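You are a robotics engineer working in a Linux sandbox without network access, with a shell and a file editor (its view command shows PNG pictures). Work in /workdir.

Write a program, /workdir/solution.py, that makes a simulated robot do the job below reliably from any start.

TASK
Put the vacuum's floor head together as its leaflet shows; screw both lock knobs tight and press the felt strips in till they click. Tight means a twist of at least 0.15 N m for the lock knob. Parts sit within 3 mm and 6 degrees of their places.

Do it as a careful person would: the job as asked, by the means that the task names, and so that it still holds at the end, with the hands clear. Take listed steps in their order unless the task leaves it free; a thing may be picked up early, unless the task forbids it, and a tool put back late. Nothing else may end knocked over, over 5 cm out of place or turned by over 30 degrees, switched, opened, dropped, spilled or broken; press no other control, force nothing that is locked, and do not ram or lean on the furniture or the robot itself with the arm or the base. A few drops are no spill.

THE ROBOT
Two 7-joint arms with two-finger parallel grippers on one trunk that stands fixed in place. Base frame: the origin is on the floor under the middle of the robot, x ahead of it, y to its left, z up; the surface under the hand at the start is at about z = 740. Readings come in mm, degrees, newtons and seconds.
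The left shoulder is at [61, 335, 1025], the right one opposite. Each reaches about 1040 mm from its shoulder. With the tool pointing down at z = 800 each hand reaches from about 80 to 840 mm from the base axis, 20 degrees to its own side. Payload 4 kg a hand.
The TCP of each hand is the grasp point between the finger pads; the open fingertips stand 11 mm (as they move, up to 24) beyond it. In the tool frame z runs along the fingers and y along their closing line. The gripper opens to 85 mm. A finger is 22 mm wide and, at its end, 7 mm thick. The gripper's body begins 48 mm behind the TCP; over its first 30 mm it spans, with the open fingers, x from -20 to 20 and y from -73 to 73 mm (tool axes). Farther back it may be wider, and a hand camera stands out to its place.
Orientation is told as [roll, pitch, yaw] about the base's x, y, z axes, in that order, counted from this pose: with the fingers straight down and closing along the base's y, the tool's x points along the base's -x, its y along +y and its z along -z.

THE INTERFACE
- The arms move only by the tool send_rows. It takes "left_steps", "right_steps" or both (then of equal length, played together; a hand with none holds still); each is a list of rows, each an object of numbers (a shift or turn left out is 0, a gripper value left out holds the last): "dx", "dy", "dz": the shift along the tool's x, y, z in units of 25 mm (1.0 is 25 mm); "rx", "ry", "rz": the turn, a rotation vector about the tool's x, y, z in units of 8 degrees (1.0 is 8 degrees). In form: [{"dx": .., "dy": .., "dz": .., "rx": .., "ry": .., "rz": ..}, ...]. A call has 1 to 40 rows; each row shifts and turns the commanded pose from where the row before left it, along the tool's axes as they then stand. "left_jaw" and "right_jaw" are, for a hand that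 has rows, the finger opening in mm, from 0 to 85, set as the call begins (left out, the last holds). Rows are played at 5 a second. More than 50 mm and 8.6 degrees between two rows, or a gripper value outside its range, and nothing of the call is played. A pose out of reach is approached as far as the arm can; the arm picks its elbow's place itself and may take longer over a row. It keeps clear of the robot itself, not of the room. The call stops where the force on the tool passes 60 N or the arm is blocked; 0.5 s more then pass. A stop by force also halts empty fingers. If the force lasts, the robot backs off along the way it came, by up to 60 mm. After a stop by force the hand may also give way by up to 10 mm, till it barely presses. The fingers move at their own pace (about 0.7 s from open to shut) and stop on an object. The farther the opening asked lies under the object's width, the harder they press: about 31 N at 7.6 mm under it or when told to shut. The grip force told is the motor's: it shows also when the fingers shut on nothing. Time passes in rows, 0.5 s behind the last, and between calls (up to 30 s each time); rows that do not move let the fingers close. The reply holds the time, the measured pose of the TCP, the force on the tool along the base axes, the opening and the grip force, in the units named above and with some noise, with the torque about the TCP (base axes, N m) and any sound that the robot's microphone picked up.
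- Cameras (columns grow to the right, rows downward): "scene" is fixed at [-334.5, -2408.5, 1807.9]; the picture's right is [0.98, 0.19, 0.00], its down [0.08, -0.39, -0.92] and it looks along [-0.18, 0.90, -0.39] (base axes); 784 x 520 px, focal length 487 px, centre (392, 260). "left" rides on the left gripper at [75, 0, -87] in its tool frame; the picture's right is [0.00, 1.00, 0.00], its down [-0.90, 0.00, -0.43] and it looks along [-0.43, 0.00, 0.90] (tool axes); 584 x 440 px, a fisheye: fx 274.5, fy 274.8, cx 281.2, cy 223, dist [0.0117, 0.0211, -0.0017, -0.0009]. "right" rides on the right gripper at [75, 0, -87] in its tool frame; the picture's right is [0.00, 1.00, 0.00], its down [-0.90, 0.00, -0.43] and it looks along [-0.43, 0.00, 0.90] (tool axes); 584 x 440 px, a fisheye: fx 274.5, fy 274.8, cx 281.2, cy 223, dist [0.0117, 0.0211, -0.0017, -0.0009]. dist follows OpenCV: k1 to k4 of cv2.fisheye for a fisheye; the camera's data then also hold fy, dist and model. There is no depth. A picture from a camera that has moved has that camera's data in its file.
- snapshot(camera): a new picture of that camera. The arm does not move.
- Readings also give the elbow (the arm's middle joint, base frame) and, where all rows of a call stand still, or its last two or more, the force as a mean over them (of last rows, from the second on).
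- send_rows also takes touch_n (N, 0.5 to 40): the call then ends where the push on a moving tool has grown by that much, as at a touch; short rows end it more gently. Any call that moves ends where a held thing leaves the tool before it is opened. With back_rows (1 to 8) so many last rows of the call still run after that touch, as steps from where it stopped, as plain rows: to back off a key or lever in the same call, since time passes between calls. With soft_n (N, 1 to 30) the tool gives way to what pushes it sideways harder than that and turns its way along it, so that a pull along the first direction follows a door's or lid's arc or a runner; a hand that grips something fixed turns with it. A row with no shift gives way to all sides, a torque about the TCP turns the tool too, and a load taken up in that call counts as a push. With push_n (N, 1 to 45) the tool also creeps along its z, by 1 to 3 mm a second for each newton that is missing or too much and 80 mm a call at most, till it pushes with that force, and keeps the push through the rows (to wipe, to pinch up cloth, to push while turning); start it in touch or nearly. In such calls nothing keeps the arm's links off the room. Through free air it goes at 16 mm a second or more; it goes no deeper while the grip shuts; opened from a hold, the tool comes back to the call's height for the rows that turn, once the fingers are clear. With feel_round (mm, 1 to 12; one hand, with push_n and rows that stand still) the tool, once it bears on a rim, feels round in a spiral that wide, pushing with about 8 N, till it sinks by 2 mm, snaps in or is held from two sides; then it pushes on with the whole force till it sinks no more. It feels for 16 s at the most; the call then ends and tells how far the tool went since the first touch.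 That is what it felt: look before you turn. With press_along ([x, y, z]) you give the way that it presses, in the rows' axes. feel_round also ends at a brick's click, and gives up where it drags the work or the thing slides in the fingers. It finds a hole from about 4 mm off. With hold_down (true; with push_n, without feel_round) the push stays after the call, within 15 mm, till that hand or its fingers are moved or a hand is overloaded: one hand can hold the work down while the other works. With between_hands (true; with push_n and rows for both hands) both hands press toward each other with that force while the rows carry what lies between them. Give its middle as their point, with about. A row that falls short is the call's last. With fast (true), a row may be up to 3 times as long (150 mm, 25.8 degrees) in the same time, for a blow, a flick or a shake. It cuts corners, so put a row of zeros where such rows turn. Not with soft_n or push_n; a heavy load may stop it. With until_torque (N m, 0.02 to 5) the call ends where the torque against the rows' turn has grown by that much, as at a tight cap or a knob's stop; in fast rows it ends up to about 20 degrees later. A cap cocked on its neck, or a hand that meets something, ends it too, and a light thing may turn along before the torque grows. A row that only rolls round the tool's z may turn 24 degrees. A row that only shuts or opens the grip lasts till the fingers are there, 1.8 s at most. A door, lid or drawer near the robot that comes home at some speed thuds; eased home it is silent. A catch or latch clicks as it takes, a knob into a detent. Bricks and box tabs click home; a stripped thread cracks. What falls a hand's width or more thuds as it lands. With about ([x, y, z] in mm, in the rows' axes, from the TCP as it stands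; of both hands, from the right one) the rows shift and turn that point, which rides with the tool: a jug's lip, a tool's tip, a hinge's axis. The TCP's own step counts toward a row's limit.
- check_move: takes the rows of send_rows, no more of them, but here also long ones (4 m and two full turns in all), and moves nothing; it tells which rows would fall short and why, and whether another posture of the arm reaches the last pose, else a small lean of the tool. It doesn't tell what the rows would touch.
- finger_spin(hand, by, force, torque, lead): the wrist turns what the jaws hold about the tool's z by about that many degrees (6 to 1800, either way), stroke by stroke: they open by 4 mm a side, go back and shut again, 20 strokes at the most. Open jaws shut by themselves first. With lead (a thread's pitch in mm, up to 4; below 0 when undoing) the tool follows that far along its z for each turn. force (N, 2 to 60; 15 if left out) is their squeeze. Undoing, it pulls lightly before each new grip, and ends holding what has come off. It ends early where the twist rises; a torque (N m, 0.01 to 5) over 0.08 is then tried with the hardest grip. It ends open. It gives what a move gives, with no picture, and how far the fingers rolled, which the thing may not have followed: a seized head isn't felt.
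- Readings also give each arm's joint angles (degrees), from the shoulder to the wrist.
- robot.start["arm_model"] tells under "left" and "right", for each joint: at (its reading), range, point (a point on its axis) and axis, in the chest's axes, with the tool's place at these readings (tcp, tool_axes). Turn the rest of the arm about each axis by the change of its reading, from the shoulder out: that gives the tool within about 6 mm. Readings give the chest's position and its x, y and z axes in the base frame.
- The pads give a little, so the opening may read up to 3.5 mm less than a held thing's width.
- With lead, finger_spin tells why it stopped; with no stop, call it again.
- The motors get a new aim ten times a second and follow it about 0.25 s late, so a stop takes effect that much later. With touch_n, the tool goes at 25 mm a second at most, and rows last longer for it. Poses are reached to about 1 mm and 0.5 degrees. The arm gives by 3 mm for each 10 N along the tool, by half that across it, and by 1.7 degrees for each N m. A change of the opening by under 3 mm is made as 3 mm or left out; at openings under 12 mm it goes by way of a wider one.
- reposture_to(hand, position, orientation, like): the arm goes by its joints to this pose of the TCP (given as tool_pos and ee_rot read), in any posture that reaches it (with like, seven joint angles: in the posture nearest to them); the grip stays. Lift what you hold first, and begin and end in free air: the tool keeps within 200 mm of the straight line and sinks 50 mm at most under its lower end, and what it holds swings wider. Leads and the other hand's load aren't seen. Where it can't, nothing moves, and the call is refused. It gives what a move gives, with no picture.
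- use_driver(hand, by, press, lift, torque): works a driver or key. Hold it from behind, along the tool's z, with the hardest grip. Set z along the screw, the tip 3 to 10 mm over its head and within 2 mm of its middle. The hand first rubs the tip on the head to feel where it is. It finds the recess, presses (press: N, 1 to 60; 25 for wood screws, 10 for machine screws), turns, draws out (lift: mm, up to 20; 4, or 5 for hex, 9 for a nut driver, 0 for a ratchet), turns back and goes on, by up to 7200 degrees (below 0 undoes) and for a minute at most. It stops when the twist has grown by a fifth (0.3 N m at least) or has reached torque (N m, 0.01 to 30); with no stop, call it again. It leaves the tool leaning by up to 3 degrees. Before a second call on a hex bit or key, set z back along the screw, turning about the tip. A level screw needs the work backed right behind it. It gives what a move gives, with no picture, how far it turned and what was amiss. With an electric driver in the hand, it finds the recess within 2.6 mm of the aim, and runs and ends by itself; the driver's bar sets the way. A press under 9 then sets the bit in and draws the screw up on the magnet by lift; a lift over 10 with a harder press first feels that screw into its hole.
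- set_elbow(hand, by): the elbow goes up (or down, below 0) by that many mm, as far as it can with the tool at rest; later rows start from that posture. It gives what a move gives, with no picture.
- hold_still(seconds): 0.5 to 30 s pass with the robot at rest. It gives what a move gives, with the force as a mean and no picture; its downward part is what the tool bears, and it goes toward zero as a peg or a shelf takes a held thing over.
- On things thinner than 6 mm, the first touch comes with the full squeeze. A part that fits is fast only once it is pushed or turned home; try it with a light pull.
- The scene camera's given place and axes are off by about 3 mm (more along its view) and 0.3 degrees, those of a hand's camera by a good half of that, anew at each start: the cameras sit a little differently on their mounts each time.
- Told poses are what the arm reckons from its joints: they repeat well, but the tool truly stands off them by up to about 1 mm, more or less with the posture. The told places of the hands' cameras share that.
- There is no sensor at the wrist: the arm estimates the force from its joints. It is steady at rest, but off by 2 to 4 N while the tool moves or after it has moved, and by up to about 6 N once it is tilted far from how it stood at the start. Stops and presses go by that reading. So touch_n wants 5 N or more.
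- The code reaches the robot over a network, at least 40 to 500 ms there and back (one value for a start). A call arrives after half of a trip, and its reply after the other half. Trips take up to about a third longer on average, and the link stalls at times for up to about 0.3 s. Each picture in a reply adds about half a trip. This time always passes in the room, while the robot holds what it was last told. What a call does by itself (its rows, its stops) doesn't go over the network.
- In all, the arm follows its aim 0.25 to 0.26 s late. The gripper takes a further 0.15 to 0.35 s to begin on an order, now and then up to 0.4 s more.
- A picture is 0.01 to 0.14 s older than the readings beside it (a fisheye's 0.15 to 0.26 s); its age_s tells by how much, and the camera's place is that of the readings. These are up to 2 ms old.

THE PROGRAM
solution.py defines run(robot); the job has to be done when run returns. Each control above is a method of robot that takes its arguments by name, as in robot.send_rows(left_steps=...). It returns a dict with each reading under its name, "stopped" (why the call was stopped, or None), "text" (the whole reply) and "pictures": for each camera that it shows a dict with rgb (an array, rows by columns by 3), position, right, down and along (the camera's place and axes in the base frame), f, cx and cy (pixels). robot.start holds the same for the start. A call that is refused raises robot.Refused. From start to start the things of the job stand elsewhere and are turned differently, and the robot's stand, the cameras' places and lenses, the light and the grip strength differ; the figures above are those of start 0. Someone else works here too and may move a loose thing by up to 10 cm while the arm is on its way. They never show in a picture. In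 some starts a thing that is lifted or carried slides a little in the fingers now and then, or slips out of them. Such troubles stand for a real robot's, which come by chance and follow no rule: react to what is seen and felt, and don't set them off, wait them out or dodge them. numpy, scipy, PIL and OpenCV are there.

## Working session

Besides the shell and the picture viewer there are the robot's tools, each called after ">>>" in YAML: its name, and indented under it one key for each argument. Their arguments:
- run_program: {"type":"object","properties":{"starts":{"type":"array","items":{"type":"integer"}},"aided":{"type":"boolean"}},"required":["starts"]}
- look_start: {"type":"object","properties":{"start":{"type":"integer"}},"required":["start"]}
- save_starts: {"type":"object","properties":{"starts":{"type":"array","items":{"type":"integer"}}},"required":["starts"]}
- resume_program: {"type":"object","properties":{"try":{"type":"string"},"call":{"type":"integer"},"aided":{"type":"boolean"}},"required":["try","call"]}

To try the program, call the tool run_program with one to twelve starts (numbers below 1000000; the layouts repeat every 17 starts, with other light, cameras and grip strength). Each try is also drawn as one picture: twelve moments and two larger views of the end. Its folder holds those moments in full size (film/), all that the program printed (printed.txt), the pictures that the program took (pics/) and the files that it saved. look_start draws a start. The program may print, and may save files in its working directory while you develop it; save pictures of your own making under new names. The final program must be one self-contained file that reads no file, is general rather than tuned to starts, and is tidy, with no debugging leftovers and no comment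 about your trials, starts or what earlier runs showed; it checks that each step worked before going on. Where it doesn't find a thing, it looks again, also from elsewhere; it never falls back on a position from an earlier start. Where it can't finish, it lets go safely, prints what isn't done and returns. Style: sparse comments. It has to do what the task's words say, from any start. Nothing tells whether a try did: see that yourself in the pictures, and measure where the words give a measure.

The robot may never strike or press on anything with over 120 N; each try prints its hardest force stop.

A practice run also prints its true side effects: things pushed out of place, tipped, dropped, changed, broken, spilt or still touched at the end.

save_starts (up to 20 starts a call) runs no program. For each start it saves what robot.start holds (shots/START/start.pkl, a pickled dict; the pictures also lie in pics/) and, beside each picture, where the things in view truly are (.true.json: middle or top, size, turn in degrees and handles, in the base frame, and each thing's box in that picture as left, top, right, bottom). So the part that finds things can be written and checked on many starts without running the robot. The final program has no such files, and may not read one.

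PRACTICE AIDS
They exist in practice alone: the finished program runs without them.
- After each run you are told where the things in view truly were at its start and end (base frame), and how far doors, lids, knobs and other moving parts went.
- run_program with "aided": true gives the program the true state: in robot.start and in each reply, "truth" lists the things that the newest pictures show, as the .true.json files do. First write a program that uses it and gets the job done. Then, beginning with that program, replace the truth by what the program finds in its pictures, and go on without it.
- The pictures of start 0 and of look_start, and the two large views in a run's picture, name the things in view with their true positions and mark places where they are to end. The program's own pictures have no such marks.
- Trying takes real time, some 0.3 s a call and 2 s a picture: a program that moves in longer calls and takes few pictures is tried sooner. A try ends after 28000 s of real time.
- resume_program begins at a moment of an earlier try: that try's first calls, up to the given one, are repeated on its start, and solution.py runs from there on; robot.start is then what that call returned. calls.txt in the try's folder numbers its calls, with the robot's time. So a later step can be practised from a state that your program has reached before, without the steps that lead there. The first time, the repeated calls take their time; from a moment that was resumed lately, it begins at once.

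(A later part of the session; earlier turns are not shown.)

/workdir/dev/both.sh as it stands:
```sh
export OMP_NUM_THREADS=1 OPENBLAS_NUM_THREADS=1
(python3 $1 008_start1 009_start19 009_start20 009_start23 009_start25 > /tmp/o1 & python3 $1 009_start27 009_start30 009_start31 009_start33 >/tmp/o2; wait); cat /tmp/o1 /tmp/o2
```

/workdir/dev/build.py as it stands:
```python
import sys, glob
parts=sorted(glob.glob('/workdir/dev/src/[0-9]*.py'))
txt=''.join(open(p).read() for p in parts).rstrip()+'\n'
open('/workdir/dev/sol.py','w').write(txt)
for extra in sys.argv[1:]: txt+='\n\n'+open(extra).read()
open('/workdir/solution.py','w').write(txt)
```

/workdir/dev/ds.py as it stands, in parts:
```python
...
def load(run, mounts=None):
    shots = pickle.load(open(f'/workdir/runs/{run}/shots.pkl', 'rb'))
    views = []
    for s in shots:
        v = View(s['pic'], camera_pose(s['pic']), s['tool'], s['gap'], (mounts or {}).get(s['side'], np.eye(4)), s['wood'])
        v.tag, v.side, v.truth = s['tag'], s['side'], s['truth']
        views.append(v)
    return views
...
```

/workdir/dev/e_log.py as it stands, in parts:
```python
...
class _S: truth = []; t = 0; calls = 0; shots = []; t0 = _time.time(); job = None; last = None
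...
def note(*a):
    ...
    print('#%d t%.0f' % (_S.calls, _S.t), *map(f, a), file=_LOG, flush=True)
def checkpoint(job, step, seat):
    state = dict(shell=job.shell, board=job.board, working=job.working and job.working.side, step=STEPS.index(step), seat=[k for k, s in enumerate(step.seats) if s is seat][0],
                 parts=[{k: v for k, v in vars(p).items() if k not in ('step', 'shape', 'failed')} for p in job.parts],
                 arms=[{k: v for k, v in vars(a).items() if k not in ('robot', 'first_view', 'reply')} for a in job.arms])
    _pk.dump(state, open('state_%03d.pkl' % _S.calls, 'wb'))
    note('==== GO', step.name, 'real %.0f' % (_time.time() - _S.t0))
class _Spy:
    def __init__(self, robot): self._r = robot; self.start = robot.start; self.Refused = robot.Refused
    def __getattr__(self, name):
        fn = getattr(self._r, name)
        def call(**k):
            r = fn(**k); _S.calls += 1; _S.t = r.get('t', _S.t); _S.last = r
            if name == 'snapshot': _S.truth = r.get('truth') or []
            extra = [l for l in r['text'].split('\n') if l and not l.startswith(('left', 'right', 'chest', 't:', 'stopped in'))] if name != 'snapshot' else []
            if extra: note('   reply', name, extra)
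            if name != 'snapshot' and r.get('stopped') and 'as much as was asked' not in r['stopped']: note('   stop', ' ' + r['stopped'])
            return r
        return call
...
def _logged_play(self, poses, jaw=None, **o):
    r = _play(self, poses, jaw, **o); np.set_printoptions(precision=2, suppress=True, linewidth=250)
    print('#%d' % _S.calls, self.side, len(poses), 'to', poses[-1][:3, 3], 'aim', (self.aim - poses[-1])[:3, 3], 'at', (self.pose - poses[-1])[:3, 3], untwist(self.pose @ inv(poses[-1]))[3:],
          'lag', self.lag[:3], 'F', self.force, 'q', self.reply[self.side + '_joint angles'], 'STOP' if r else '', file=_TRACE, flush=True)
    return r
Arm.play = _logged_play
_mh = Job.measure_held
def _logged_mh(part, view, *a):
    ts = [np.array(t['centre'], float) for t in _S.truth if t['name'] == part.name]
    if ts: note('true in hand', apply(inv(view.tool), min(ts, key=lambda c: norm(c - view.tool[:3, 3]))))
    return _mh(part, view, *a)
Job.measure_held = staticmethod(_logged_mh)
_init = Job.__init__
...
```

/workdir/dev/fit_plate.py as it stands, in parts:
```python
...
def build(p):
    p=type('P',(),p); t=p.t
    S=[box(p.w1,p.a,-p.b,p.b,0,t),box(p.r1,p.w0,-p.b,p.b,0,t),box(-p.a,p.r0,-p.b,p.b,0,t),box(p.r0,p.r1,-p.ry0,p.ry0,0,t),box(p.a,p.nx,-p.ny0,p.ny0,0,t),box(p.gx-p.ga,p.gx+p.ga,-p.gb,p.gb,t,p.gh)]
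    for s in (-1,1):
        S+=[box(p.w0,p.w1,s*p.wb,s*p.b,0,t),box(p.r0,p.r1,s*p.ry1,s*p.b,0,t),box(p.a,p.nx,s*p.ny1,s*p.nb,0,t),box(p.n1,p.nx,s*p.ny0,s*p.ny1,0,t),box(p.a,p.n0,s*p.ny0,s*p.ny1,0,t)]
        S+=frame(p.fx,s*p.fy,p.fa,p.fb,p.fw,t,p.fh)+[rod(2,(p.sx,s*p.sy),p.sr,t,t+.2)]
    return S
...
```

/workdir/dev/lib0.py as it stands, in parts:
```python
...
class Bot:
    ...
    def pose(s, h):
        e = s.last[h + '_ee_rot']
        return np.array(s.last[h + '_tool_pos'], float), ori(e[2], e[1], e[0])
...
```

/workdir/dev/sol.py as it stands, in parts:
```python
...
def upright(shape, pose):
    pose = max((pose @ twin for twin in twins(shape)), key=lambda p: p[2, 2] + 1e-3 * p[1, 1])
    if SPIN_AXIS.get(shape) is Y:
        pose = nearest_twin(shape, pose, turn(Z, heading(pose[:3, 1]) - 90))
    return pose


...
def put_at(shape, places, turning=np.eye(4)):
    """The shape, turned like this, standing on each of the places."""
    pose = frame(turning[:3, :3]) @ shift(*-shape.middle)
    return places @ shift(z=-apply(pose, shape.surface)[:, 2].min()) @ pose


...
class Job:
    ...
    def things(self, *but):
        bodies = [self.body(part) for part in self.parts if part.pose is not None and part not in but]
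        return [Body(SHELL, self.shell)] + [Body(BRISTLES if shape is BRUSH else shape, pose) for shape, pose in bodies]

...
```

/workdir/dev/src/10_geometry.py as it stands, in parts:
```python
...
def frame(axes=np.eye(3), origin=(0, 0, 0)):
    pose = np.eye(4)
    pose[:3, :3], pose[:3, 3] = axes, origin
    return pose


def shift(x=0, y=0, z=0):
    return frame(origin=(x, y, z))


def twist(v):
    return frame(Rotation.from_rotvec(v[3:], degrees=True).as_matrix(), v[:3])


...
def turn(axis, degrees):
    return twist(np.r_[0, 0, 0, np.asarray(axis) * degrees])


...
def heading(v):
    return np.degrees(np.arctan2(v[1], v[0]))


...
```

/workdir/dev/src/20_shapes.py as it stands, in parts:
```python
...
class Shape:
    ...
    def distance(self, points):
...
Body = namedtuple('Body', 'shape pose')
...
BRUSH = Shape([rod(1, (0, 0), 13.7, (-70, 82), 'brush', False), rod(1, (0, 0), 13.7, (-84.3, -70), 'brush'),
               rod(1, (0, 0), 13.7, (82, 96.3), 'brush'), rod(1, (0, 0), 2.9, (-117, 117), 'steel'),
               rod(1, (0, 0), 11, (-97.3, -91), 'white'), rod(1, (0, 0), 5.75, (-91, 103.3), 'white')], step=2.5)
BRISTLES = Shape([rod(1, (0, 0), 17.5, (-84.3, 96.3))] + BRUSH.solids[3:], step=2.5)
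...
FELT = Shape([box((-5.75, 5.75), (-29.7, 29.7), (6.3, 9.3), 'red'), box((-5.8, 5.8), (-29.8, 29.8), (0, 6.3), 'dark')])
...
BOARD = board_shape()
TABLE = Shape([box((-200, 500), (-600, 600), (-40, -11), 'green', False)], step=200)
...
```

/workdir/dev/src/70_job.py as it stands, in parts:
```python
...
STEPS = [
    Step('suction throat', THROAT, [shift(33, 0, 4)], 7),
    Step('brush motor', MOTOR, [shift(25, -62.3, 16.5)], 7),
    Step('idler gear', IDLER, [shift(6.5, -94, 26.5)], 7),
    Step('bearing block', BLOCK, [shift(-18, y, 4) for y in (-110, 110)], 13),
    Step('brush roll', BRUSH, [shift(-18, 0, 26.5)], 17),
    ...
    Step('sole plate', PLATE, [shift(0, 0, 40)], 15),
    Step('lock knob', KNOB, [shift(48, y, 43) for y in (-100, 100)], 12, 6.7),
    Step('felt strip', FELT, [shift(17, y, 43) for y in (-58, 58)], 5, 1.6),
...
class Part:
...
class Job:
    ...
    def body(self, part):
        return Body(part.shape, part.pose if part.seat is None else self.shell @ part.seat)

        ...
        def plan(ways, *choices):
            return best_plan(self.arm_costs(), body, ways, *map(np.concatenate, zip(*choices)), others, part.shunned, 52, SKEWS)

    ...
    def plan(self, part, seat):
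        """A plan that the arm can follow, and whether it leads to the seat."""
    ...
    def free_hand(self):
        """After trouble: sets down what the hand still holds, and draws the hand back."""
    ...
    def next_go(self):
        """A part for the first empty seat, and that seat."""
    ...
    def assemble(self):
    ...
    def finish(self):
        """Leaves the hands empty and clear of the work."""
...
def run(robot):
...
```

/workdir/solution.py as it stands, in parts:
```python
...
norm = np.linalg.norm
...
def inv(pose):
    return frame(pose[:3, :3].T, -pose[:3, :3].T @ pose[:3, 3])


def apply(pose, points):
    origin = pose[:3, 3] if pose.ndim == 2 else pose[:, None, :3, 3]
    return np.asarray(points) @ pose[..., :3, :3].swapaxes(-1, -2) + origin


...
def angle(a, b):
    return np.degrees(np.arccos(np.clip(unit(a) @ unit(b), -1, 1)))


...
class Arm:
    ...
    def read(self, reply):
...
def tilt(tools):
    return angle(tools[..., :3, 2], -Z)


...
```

```bash
cd /workdir/runs; for r in 013_start* 014_start*; do echo $r; grep -n "GO lock knob" -A400 $r/log.txt | grep -i " down (\|spin\|TROUBLE\|GO felt" | cut -c1-170 | sed 's/^[0-9]*-//' | head -14; done 2>/dev/null | head -150
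```

```text
013_start34
#546 t1018 down (0 0) 5.97 [-1.2  1.1  0.8] [ 1.09  0.28  5.97 -0.19  0.11 -0.08] stopped in row 11 (left hand): the force on the tool changed
#547 t1082    reply finger_spin ['fingers rolled: 880.0', 'strokes: 6']
#547 t1082 spin 880.00  [497.8   8.9 827.7]
#548 t1154    reply finger_spin ['fingers rolled: 900.0', 'strokes: 6']
#548 t1154 spin 900.00  [498.5   9.  827. ]
#549 t1204    reply finger_spin ['fingers rolled: 373.0', 'strokes: 5', 'stopped: the twist at the wrist rose to the torque asked for']
#549 t1204 spin 373.00 the twist at the wrist rose to the torque asked for [498.9   8.9 826.7]
#578 t1251 down (0 0) 5.86 [-1.5  2.5  2. ] [ 0.72  0.21  5.86 -0.03  0.35  0.26] stopped in row 13 (left hand): the force on the tool changed
#579 t1314    reply finger_spin ['fingers rolled: 890.0', 'strokes: 6']
#579 t1314 spin 890.00  [498.  209.1 826.6]
#580 t1387    reply finger_spin ['fingers rolled: 900.0', 'strokes: 6']
#580 t1387 spin 900.00  [497.7 209.7 825.3]
#581 t1437    reply finger_spin ['fingers rolled: 372.0', 'strokes: 5', 'stopped: the twist at the wrist rose to the torque asked for']
#581 t1437 spin 372.00 the twist at the wrist rose to the torque asked for [498.  208.7 824.9]
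013_start35
013_start40
#500 t1065 down (0 0) 6.53 [-2.6  2.8  4.3] [-0.35 -0.11  6.53 -0.18  0.09 -0.13] stopped in row 13 (left hand): the force on the tool changed
#501 t1128    reply finger_spin ['fingers rolled: 870.0', 'strokes: 6']
#501 t1128 spin 870.00  [498.  -87.8 825.9]
#502 t1187    reply finger_spin ['fingers rolled: 720.0', 'strokes: 5']
#502 t1187 spin 720.00  [497.2 -88.3 824.8]
#503 t1252    reply finger_spin ['fingers rolled: 579.0', 'strokes: 6', 'stopped: the twist at the wrist rose to the torque asked for']
#503 t1252 spin 579.00 the twist at the wrist rose to the torque asked for [497.9 -88.1 823.7]
#532 t1307 down (0 0) 6.17 [-1.8  0.9  2.6] [ 0.29 -0.03  6.18  0.03 -0.46  0.04] stopped in row 13 (left hand): the force on the tool changed
#533 t1372    reply finger_spin ['fingers rolled: 890.0', 'strokes: 6']
#533 t1372 spin 890.00  [496.4 112.6 825.5]
#534 t1444    reply finger_spin ['fingers rolled: 900.0', 'strokes: 6']
#534 t1444 spin 900.00  [495.6 112.2 823.2]
#535 t1495    reply finger_spin ['fingers rolled: 373.0', 'strokes: 5', 'stopped: the twist at the wrist rose to the torque asked for']
#535 t1495 spin 373.00 the twist at the wrist rose to the torque asked for [495.6 112.8 822.3]
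013_start48
014_start52
014_start53
014_start54
014_start56
#544 t1107 down (0 0) 5.20 [1.6 1.3 2.4] [ 0.19 -0.48  5.2   0.24 -0.12 -0.23] stopped in row 13 (left hand): the force on the tool changed
#545 t1170    reply finger_spin ['fingers rolled: 810.0', 'strokes: 6']
#545 t1170 spin 810.00  [595.3  59.3 825.1]
#546 t1230    reply finger_spin ['fingers rolled: 720.0', 'strokes: 5']
#546 t1230 spin 720.00  [594.6  58.9 823.6]
#547 t1297    reply finger_spin ['fingers rolled: 630.0', 'strokes: 6', 'stopped: the twist at the wrist rose to the torque asked for']
#547 t1297 spin 630.00 the twist at the wrist rose to the torque asked for [594.3  58.9 823. ]
#548 t1310    reply finger_spin ['fingers rolled: 1.0', 'strokes: 2', 'stopped: the twist at the wrist rose to the torque asked for']
#548 t1310 spin 1.00 the twist at the wrist rose to the torque asked for
#580 t1370 down (0 0) 5.50 [0.6 2.9 1.8] [ 0.2  -0.48  5.5   0.06  0.05  0.01] stopped in row 13 (left hand): the force on the tool changed
#581 t1432    reply finger_spin ['fingers rolled: 850.0', 'strokes: 6']
#581 t1432 spin 850.00  [596.6 259.5 827. ]
#582 t1492    reply finger_spin ['fingers rolled: 720.0', 'strokes: 5']
#582 t1492 spin 720.00  [596.  260.1 825.3]
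014_start57
014_start59
014_start60
014_start61
#482 t963 down (0 0) 8.66 [ 1.3  0.1 -1.1] [-0.6  -0.28  8.66 -0.07 -0.    0.06] stopped in row 11 (left hand): the force on the tool changed
#484 t1027    reply finger_spin ['fingers rolled: 850.0', 'strokes: 6']
#484 t1027 spin 850.00  [596.1   8.2 825.3]
#485 t1101    reply finger_spin ['fingers rolled: 910.0', 'strokes: 6']
#485 t1101 spin 910.00  [595.2   8.  823.9]
#486 t1152    reply finger_spin ['fingers rolled: 399.0', 'strokes: 5', 'stopped: the twist at the wrist rose to the torque asked for']
#486 t1152 spin 399.00 the twist at the wrist rose to the torque asked for [595.2   7.5 822.2]
#487 t1164    reply finger_spin ['fingers rolled: 2.0', 'strokes: 2', 'stopped: the twist at the wrist rose to the torque asked for']
#487 t1164 spin 2.00 the twist at the wrist rose to the torque asked for
#519 t1222 down (0 0) 5.53 [ 1.4 -2.  -0.2] [ 0.2  -0.14  5.53 -0.02  0.02  0.24] stopped in row 13 (left hand): the force on the tool changed
#520 t1283    reply finger_spin ['fingers rolled: 790.0', 'strokes: 5']
#520 t1283 spin 790.00  [597.3 207.8 829.3]
#521 t1343    reply finger_spin ['fingers rolled: 720.0', 'strokes: 5']
#521 t1343 spin 720.00  [596.9 208.2 826.8]
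014_start64
014_start65
#1211 t2476 down (0 0) 10.06 [-0.9  0.1  0.6] [-0.32  0.27 10.06  0.24  0.39  0.04] stopped in row 10 (right hand): the force on the tool change
#1220 t2490 down (-1.20 0) 7.88 [-1.3 -0.4  0.4] [ 2.24 -0.24  7.9   0.02  0.2  -0.02] stopped in row 11 (right hand): the force on the tool change
#1221 t2512    reply finger_spin ['fingers rolled: 150.0', 'strokes: 2', 'stopped: the grip shut on nothing']
#1221 t2512 spin 150.00 the grip shut on nothing [550.44  28.71 828.71]
#1221 t2512 TROUBLE the lock knob did not get tight
#1286 t2657 down (0 0) 10.11 [-0.9  0.6  0.6] [-0.85 -0.5  10.11 -0.    0.2   0.18] stopped in row 10 (right hand): the force on the tool change
#1295 t2672 down (-1.20 0) 7.73 [-3.3 -1.   2.3] [ 1.63 -0.79  7.75  0.17  0.13  0.09] stopped in row 11 (right hand): the force on the tool change
#1296 t2735    reply finger_spin ['fingers rolled: 840.0', 'strokes: 6']
#1296 t2735 spin 840.00  [550.54  26.41 828.01]
#1297 t2795    reply finger_spin ['fingers rolled: 720.0', 'strokes: 5']
#1297 t2795 spin 720.00  [549.64  26.11 825.81]
#1298 t2855    reply finger_spin ['fingers rolled: 720.0', 'strokes: 5']
#1298 t2855 spin 720.00  [549.54  26.11 824.71]
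#1299 t2878    reply finger_spin ['fingers rolled: 12.0', 'strokes: 2', 'stopped: the twist at the wrist rose to the torque asked for']
014_start66
#588 t1175 down (0 0) 5.76 [-0.3  0.4  6.1] [ 0.78  0.28  5.76  0.16  0.07 -0.08] None
#589 t1236    reply finger_spin ['fingers rolled: 780.0', 'strokes: 5']
#589 t1236 spin 780.00  [546.  -39.7 826.2]
#590 t1296    reply finger_spin ['fingers rolled: 720.0', 'strokes: 5']
#590 t1296 spin 720.00  [546.9 -40.4 824.5]
#591 t1362    reply finger_spin ['fingers rolled: 656.0', 'strokes: 6', 'stopped: the twist at the wrist rose to the torque asked for']
#591 t1362 spin 656.00 the twist at the wrist rose to the torque asked for [544.9 -40.8 821.8]
#592 t1374    reply finger_spin ['fingers rolled: 1.0', 'strokes: 2', 'stopped: the twist at the wrist rose to the torque asked for']
#592 t1374 spin 1.00 the twist at the wrist rose to the torque asked for
#654 t1502 down (0 0) 5.97 [-0.2  1.   1.8] [-0.27 -0.04  5.97 -0.05  0.18  0.12] stopped in row 13 (left hand): the force on the tool changed
#655 t1565    reply finger_spin ['fingers rolled: 880.0', 'strokes: 6']
#655 t1565 spin 880.00  [546.4 159.7 827.4]
#656 t1637    reply finger_spin ['fingers rolled: 900.0', 'strokes: 6']
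#656 t1637 spin 900.00  [545.6 160.3 825.1]
014_start67
```

```bash
cd /workdir/dev; sed -i "s/for y in (-100, 100)\], 12, 6.7)/for y in (-100, 100)], 12, 6)/" src/70_job.py; python3 - <<'E'
p='e_log.py'; s=open(p).read()
a=s.index('def checkpoint'); b=s.index('class _Spy')
s=s[:a]+'''def checkpoint(job, part, seat, upset):
    sides = {id(a): a.side for a in job.arms}
    def seat_no(p): return None if p.seat is None else [k for k, s in enumerate(p.step.seats) if s is p.seat][0]
    state = dict(shell=job.shell, board=job.board, working=job.working and job.working.side, upset=upset, version=2,
                 parts=[dict({k: v for k, v in vars(p).items() if k not in ('step', 'shape')}, seat=seat_no(p), shunned=[(sides[id(a)], q, c) for a, q, c in p.shunned]) for p in job.parts],
                 arms=[{k: v for k, v in vars(a).items() if k not in ('robot', 'first_view')} for a in job.arms])
    _pk.dump(state, open('state_%03d.pkl' % _S.calls, 'wb'))
    _pk.dump(_S.shots, open('shots.pkl', 'wb'))
    note('==== UPSET' if upset else '==== GO', part and part.name, 'real %.0f' % (_time.time() - _S.t0))
'''+s[b:]
s=s.replace("""            r = fn(**k); _S.calls += 1; _S.t = r.get('t', _S.t); _S.last = r
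""","""            try: r = fn(**k)
            except self.Refused as e: note('   REFUSED', name, str(e)[:300]); raise
            _S.calls += 1
            if name == 'check_move':
                if 'fall short' in r['text']: note('   check', r['text'][:260].replace('\\n', ' | '))
                return r
            _S.t = r.get('t', _S.t); _S.last = r
""")
s=s.replace("""'lag', self.lag[:3], 'F', self.force, 'q', self.reply[self.side + '_joint angles'],""","""'lag', self.lag[:3], 'F', _S.last.get(self.side + '_ft_force'), 'q', self.joints.round(),""")
s=s.replace("_mh = Job.measure_held","_mh = Job.follow_part").replace("def _logged_mh(part, view, *a):","def _logged_mh(self, part, view, *a):").replace("return _mh(part, view, *a)","return _mh(self, part, view, *a)").replace("Job.measure_held = staticmethod(_logged_mh)","Job.follow_part = _logged_mh")
open(p,'w').write(s)
E
cat > restore.py <<'E'
def _fill(job, state):
    job.parts = [Part(step) for step in STEPS for _ in step.seats]
    arms = {a.side: a for a in job.arms}
    for p, d in zip(job.parts, state['parts']):
        d = dict(d)
        if state.get('version'):
            d['seat'] = None if d['seat'] is None else p.step.seats[d['seat']]
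            d['shunned'] = [(arms[s], q, c) for s, q, c in d['shunned']]
        elif d['seat'] is not None: d['seat'] = min(p.step.seats, key=lambda s: norm((s - d['seat'])[:3, 3]))
        vars(p).update({k: v for k, v in d.items() if k in vars(p)})
    job.shell, job.board, job.working = state['shell'], state['board'], arms.get(state['working'])
E
cat > mkresume.py <<'E'
import sys, base64
# usage: mkresume.py state.pkl body.py  -> builds solution.py that restores the job and calls _go(job)
state=base64.b64encode(open(sys.argv[1],'rb').read()).decode()
open('/tmp/e_resume.py','w').write(open('/workdir/dev/restore.py').read()+'''
import base64 as _b64
_STATE = _pk.loads(_b64.b64decode(%r))
def _restore(robot):
    job = Job.__new__(Job); _S.job = job; job.arms = []
    for d in _STATE['arms']:
        a = Arm.__new__(Arm); a.__dict__.update(d); a.robot = robot; job.arms.append(a)
    _fill(job, _STATE)
    r = robot.hold_still(seconds=0.5)
    for a in job.arms: a.read(r)
    return job
def _main(robot): _go(_restore(robot))
def _go(job):
    try:
        if _STATE['upset']: job.free_hand()
        job.assemble()
    except (Trouble, Failure) as reason: print('Stopped', reason)
    job.finish()
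'''%state+(open(sys.argv[2]).read() if len(sys.argv)>2 else ''))
import subprocess; subprocess.run(['python3','/workdir/dev/build.py','/workdir/dev/e_log.py','/tmp/e_resume.py'])
E
cat > t_state.py <<'E'
from ds import *
sol.note=lambda *a: None
exec(open('/workdir/dev/restore.py').read())
def blank(n):
    class R: start=pickle.load(open(f'/workdir/shots/{n}/start.pkl','rb'))
    job=Job(R)
    for a in job.arms: a.can_follow=a.in_reach=lambda stops: True; a.park=lambda: None
    return job
def restore(path):
    job=blank(int(path.split('start')[1].split('/')[0])%17); _fill(job,pickle.load(open(path,'rb')))
    return job
def show(job,p,seat):
    t0=time.time()
    try: plan,direct=job.plan(p,seat)
    except Trouble as e: print(p.name,apply(inv(job.shell),p.pose[:3,3]),e,'%.1fs'%(time.time()-t0)); return
    print(p.name,apply(inv(job.shell),p.pose[:3,3]),'up %.0f'%angle(p.pose[:3,2],Z),direct,plan.arm.side,'w',plan.hold.width,'cost %.1f open %.1f tilts %.0f %.0f -> up %.0f'%(plan.hold.cost,plan.opening,tilt(plan.pick),tilt(plan.target@plan.hold.tool),angle(plan.target[:3,2],Z)),apply(inv(job.shell),plan.target[:3,3]),'%.1fs'%(time.time()-t0))
    return plan,direct
if __name__=='__main__':
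  for path in sys.argv[1:]:
    job=restore('/workdir/runs/'+path); part,seat=job.next_go(); print(path)
    for p in job.parts:
        if p.step is part.step and p.seat is None and p.pose is not None: show(job,p,seat)
E
python3 build.py e_log.py; for r in 013_start40 014_start64 014_start53 014_start57 014_start59 014_start60; do ls /workdir/runs/$r | grep state | tr '\n' ' ' | tail -c 150; echo; done; python3 t_state.py 013_start40/state_590.pkl
```

```text
e_476.pkl state_508.pkl state_540.pkl state_579.pkl state_590.pkl state_601.pkl state_612.pkl state_623.pkl state_634.pkl state_645.pkl state_656.pkl 
e_182.pkl state_215.pkl state_243.pkl state_284.pkl state_319.pkl state_336.pkl state_353.pkl state_370.pkl state_387.pkl state_406.pkl state_423.pkl 
e_110.pkl state_138.pkl state_197.pkl state_230.pkl state_248.pkl state_266.pkl state_284.pkl state_302.pkl state_320.pkl state_338.pkl state_356.pkl 
e_177.pkl state_218.pkl state_251.pkl state_286.pkl state_321.pkl state_338.pkl state_475.pkl state_520.pkl state_582.pkl state_618.pkl state_666.pkl 
e_497.pkl state_530.pkl state_568.pkl state_603.pkl state_644.pkl state_677.pkl state_707.pkl state_727.pkl state_748.pkl state_768.pkl state_788.pkl 
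state_081.pkl state_113.pkl state_154.pkl state_187.pkl state_219.pkl state_256.pkl state_364.pkl state_381.pkl 
013_start40/state_590.pkl
felt strip [-170.21  380.69   -6.55] up 90 False left w 59.7 cost 1.0 open 69.7 tilts 15 15 -> up 90 [-118.08  369.75    2.7 ] 2.5s
```

```bash
cd /workdir/dev; time bash both.sh t_survey.py 2>&1 | cut -c1-170 | head -70
```

```text
008_start1 shell [ 0.53  0.4  -4.36  0.    0.   -0.03] 2.2s
  51.5s 21 candidates
009_start19 shell [-1.14  2.63  3.66  0.    0.    0.01] 1.2s
  52.9s 21 candidates
009_start20 shell [ 0.21 -0.11  1.06  0.    0.   -0.06] 1.2s
  74.5s 25 candidates
009_start23 shell [-1.61  1.02  1.74  0.    0.    0.05] 1.2s
  42.6s 18 candidates
009_start25 shell [-1.42  1.47  2.55  0.    0.    0.21] 1.2s
  41.5s 18 candidates
009_start27 shell [-2.22 -0.65  0.31  0.    0.   -0.12] 2.2s
  45.8s 19 candidates
009_start30 shell [ 0.27  1.82 -1.89  0.    0.    0.27] 1.2s
  63.7s 25 candidates
009_start31 shell [ 0.84  0.19 -1.02  0.    0.    0.02] 1.1s
  63.0s 22 candidates
009_start33 shell [1.96 2.14 0.36 0.   0.   0.01] 1.3s
  47.9s 19 candidates
real	4m31.152s
user	8m13.495s
sys	0m0.715s
```

```bash
cd /workdir/dev; grep "==== GO" /workdir/runs/014_start56/log.txt | awk '{print $1,$5,$6}' | tr '\n' ';'; cat > t_mc.py <<'E'
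from t_state import *
import glob
def settle(job,part,pose,rng):
    shape=BRISTLES if part.shape is BRUSH else part.shape
    bodies=job.things(part)+[Body(BOARD,job.board),Body(TABLE,job.board)]
    pts=np.vstack([shape.edge_points[::max(1,len(shape.edge_points)//120)],shape.skin[::max(1,len(shape.skin)//150)]])
    c=apply(pose,shape.middle)
    near=[]
    for s,p in bodies:
        cl=apply(inv(p),c); keep=[so for so in s.solids if norm(np.maximum(np.maximum(so.lo-cl,cl-so.hi),0)[:2])<shape.radius+35]
        if keep:
            t=Shape.__new__(Shape); lo,hi=np.array([k.lo for k in keep]),np.array([k.hi for k in keep]); t.middles,t.halves=(lo+hi)/2,(hi-lo)/2
            ax=np.array([k.axis for k in keep]); t.rods=ax>=0; t.across=(np.arange(3)!=ax[:,None])&t.rods[:,None]
            sp=apply(p,s.surface); near.append((t,inv(p),sp[norm((sp-c)[:,:2],axis=1)<shape.radius+35]))
    def free(P):
        w=apply(P,pts); m=apply(P,shape.middle)
        for t,b,sp in near:
            if t.distance(apply(b,w)).min()<0: return False
            q=sp[norm(sp-m,axis=1)<shape.radius]
            if len(q) and shape.distance(apply(inv(P),q)).min()<-0.3: return False
        return True
    while free(shift(z=-2)@pose): pose=shift(z=-2)@pose
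    for k in range(900):
        s=3*0.1**(k/900)*rng.uniform(.2,1); v=rng.standard_normal(6)*s*np.r_[.7,.7,.5,[60/shape.radius]*3]; v[2]=-abs(v[2])
        m=shift(*apply(pose,shape.middle)); P=m@twist(v)@inv(m)@pose
        if free(P): pose=P
    return pose
def trial(path,where,seed):
    rng=np.random.default_rng(seed); job=restore(path); part,seat=job.next_go()
    xy=(rng.uniform(-70,120),rng.uniform(-130,130)) if where=='shell' else (rng.uniform(-190,170),rng.choice([-1,1])*rng.uniform(100,440))
    if where=='seat': xy=seat[:2,3]+rng.normal(0,15,2)
    R=Rotation.random(random_state=seed).as_matrix() if not part.shape.large else turn(Z,rng.uniform(0,360))[:3,:3]
    pose=job.shell@frame(R,(*xy,100))@shift(*-part.shape.middle)
    part.pose=upright(part.shape,settle(job,part,pose,rng)); first=part.pose; out=[]; t0=time.time()
    for k in range(7):
        try: plan,direct=job.plan(part,seat)
        except Trouble: out.append('NONE'); break
        out.append('%s%.0f/%.0f:%.0f'%('D' if direct else 's',plan.hold.width,tilt(plan.pick),angle(plan.target[:3,2],Z)))
        if direct: break
        part.pose=upright(part.shape,plan.target)
        if part.shape is FELT and 15<angle(part.pose[:3,2],Z)<25: part.pose=put_at(FELT,shift(*apply(part.pose,FELT.middle)[:2],job.board[2,3]-2)[None],turn(Z,heading(part.pose[:3,1])-90))[0]
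    print(part.name,where,seed,apply(inv(job.shell)@first,part.shape.middle).round(),first[2,:3].round(1),' '.join(out),'%.0fs'%(time.time()-t0),flush=True)
if __name__=='__main__':
    n=int(sys.argv[2])
    for call in sys.argv[3:]:
        for seed in range(n): trial('/workdir/runs/014_start56/state_%s.pkl'%call,sys.argv[1],seed)
E
```

```text
#79 suction throat;#111 brush motor;#179 idler gear;#212 bearing block;#244 bearing block;#277 brush roll;#314 rear wheel;#350 rear wheel;#385 front roller;#409 front roller;#442 front roller;#481 sole plate;#517 lock knob;#553 lock knob;#589 felt strip;#619 felt strip;#660 felt strip;#684 felt strip;#701 felt strip;
```

```bash
cd /workdir/dev; export OMP_NUM_THREADS=1 OPENBLAS_NUM_THREADS=1; (timeout 560 python3 t_mc.py seat 10 079 111 179 212 > /tmp/o1 2>&1 & timeout 560 python3 t_mc.py seat 10 314 385 517 589 > /tmp/o2 2>&1; wait); cat /tmp/o1 /tmp/o2 | sed 's/  */ /g; s/\. / /g'
```

```text
suction throat seat 0 [ 22 -12 28.] [0 1 0.] s35/0:90 s48/45:0 D38/0:0 3s
suction throat seat 1 [ 5 28 26.] [ 0 -1 -0.2] s35/13:90 s48/45:0 D38/0:0 2s
suction throat seat 2 [-10 34 24.] [0 0.1 1 ] s38/7:0 D38/0:0 0s
suction throat seat 3 [27 -5 27.] [-0.1 -1 -0.1] s35/9:90 s48/45:0 D38/0:0 2s
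suction throat seat 4 [ 39 -15 27.] [-0 -0 1.] s48/45:0 D38/0:0 2s
suction throat seat 5 [29 18 27.] [-0 -0.1 1 ] s38/5:0 D38/0:0 0s
suction throat seat 6 [27 10 34.] [0.6 0.8 0 ] s38/47:0 D38/0:0 0s
suction throat seat 7 [15 -5 24.] [ 0 0.1 -1 ] s38/47:90 s38/45:0 D38/0:0 3s
suction throat seat 8 [ 28 -35 44.] [ 0 -0.7 0.7] s38/32:0 D38/0:0 0s
suction throat seat 9 [28 39 31.] [-1 0.1 0.1] s38/38:0 D38/0:0 0s
brush motor seat 0 [ 13 -70 32.] [0.2 0.4 0.9] s25/7:0 D25/0:0 2s
brush motor seat 1 [-13 -45 13.] [0 0 1.] D25/0:0 0s
brush motor seat 2 [-18 -31 13.] [0 0 1.] D25/0:0 1s
brush motor seat 3 [ 9 -73 34.] [ 1 -0.2 0.1] s55/49:0 D25/0:0 1s
brush motor seat 4 [ 27 -69 28.] [-0 0.2 1 ] s25/4:0 D25/0:0 2s
brush motor seat 5 [ 32 -49 31.] [-0 0 1.] D25/1:0 0s
brush motor seat 6 [ 22 -57 30.] [0.2 0.1 1 ] s25/16:0 D25/0:0 1s
brush motor seat 7 [ 13 -66 32.] [0 0.4 0.9] s25/5:0 D25/0:0 1s
brush motor seat 8 [ 27 -101 47.] [ 0.2 -0.4 0.9] s25/10:0 D25/0:0 1s
brush motor seat 9 [ 46 -47 29.] [0.4 0 0.9] s25/15:0 D25/0:0 13s
idler gear seat 0 [ 9 -114 15.] [ 0 -0 1.] NONE 10s
idler gear seat 1 [-20 -76 11.] [0 0.9 0.4] s24/9:66 s24/36:0 D6/0:0 8s
idler gear seat 2 [-29 -63 15.] [ 0 -0 1.] s24/10:0 D6/0:0 4s
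idler gear seat 3 [-14 -89 15.] [0 0 1.] D6/0:0 0s
idler gear seat 4 [ 10 -112 14.] [-0 0.8 0.7] NONE 10s
idler gear seat 5 [-10 -68 15.] [-0 0 1.] D6/0:0 0s
idler gear seat 6 [-16 -86 11.] [ 0 -0.9 0.3] NONE 10s
idler gear seat 7 [ -13 -107 22.] [ 0 -0.7 0.7] s6/38:0 D6/0:0 1s
idler gear seat 8 [ 12 -138 4.] [ 0 -0.9 0.3] s24/5:70 s24/25:0 D6/0:0 7s
idler gear seat 9 [ 19 -86 38.] [ 0 -0 1.] D6/0:0 0s
bearing block seat 0 [ -14 -108 25.] [-0.6 -0.8 0.3] s35/20:72 s22/33:0 D22/0:0 18s
bearing block seat 1 [ -48 -102 21.] [ 0 -0 -1.] s12/18:180 s12/45:90 s12/45:0 D22/0:0 38s
bearing block seat 2 [-24 -63 15.] [-1 -0 -0.] s12/0:90 s12/45:0 D22/0:0 6s
bearing block seat 3 [ -43 -103 17.] [ 0 0.9 -0.4] s35/15:115 s22/5:115 s22/5:115 s22/5:115 s22/5:115 s22/5:115 s22/5:115 49s
bearing block seat 4 [ 4 -150 9.] [1 0 0.] s12/0:90 s12/45:0 D22/0:0 4s
bearing block seat 5 [-22 -81 21.] [0 0 1.] D22/0:0 7s
bearing block seat 6 [ -42 -102 17.] [-0 0.9 -0.4] s35/15:115 s22/5:115 s22/5:115 s22/5:115 s22/5:115 s22/5:115 s22/5:115 47s
bearing block seat 7 [ -47 -104 10.] [-0 1 0.] NONE 18s
bearing block seat 8 [ -23 -148 4.] [ 0 -1 -0.] s35/0:90 s22/0:90 s22/0:90 s22/0:90 s22/0:90 s22/0:90 s22/0:90 38s
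bearing block seat 9 [-24 -80 10.] [ 0 1 -0.] s22/18:90 s22/0:90 s22/0:90 s22/0:90 s22/0:90 s22/0:90 s22/0:90 54s
rear wheel seat 0 [ 88 -48 43.] [-0 -1 0.3] s48/30:0 D14/0:0 1s
rear wheel seat 1 [ 57 -22 46.] [-0 1 0.] s48/45:0 D14/0:0 0s
rear wheel seat 2 [54 -6 62.] [0 0 1.] D14/2:0 0s
rear wheel seat 3 [ 84 -44 44.] [-0 -1 0.2] s48/36:0 D14/0:0 1s
rear wheel seat 4 [110 -77 12.] [-0 1 0.2] s48/37:0 D14/0:0 1s
rear wheel seat 5 [ 89 -47 52.] [0 0.5 0.9] s14/30:0 D14/0:0 0s
rear wheel seat 6 [ 90 -35 44.] [ 0 -1 0.1] s48/38:0 D14/0:0 1s
rear wheel seat 7 [ 92 -76 11.] [ 0 -1 0.2] s48/17:90 s48/45:0 D14/0:0 13s
rear wheel seat 8 [102 -78 11.] [ 0 -1 0.2] s48/40:0 D14/0:0 1s
rear wheel seat 9 [109 -30 45.] [ 0 -0.3 0.9] s14/19:0 D14/0:0 0s
front roller seat 0 [-48 -69 42.] [-0 0.7 0.7] s20/3:0 D20/0:0 2s
front roller seat 1 [-88 -56 8.] [ 0 -0 1.] s20/0:0 D20/0:0 9s
front roller seat 2 [-89 -33 8.] [ 0 -0 1.] s20/0:0 D20/0:0 10s
front roller seat 3 [-56 -79 49.] [-0 1 0.1] s20/42:0 D20/0:0 1s
front roller seat 4 [ -48 -107 17.] [0 0.9 0.4] NONE 20s
front roller seat 5 [-50 -38 17.] [ 0 -0.4 0.9] NONE 13s
front roller seat 6 [-49 -42 17.] [ 0 -0.9 0.4] NONE 20s
front roller seat 7 [-51 -71 42.] [ 0 -0.7 0.7] s20/15:0 D20/0:0 2s
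front roller seat 8 [ -46 -106 14.] [ 0 -0 1.] NONE 15s
front roller seat 9 [-44 -38 17.] [ 0 -0.9 0.4] NONE 22s
lock knob seat 0 [ 49 -118 49.] [ 0 -0 1.] D25/0:0 1s
lock knob seat 1 [ 33 -88 56.] [-0.7 -0.7 0 ] s12/1:90 s12/1:90 s12/1:90 s12/1:90 s12/1:90 s12/1:90 s12/1:90 97s
lock knob seat 2 [ 2 -75 49.] [0 0.2 1 ] s25/11:0 D25/0:0 3s
lock knob seat 3 [ 34 -109 56.] [ 0.2 -1 0 ] s25/9:90 s25/6:90 s25/6:90 s25/6:90 s25/6:90 s25/6:90 s25/6:90 69s
lock knob seat 4 [ 77 -146 3.] [ 0 -0 1.] D25/0:0 0s
lock knob seat 5 [ 45 -81 49.] [-0 -0 1.] D25/0:0 0s
lock knob seat 6 [ 47 -84 56.] [0.8 0.6 0 ] s25/44:0 D25/0:0 15s
lock knob seat 7 [ 30 -116 49.] [-0 -0 1.] D25/0:0 1s
lock knob seat 8 [ 54 -147 10.] [0.4 0.9 0 ] s25/10:90 s25/5:90 s25/5:90 s25/5:90 s25/5:90 s25/5:90 s25/5:90 83s
lock knob seat 9 [ 59 -80 49.] [ 0 -0 1.] D25/0:0 1s
felt strip seat 0 [ 28 -74 49.] [-0 0.1 1 ] D12/3:0 1s
felt strip seat 1 [-20 -49 49.] [-0 -0 -1.] s12/2:178 s12/2:178 s12/2:178 s12/2:178 s12/2:178 s12/2:178 s12/2:178 60s
felt strip seat 2 [-24 -29 49.] [ 0 -0 1.] D12/1:0 0s
felt strip seat 3 [ 14 -64 51.] [ 0.6 -0 0.8] s60/10:20 D12/0:0 2s
felt strip seat 4 [ 34 -79 49.] [-0 0 1.] D60/3:0 0s
felt strip seat 5 [ 15 -45 50.] [-0.1 0 1 ] s12/8:0 D12/0:0 1s
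felt strip seat 6 [ -2 -45 49.] [ 1 0 -0.] s60/30:20 D12/0:0 1s
```

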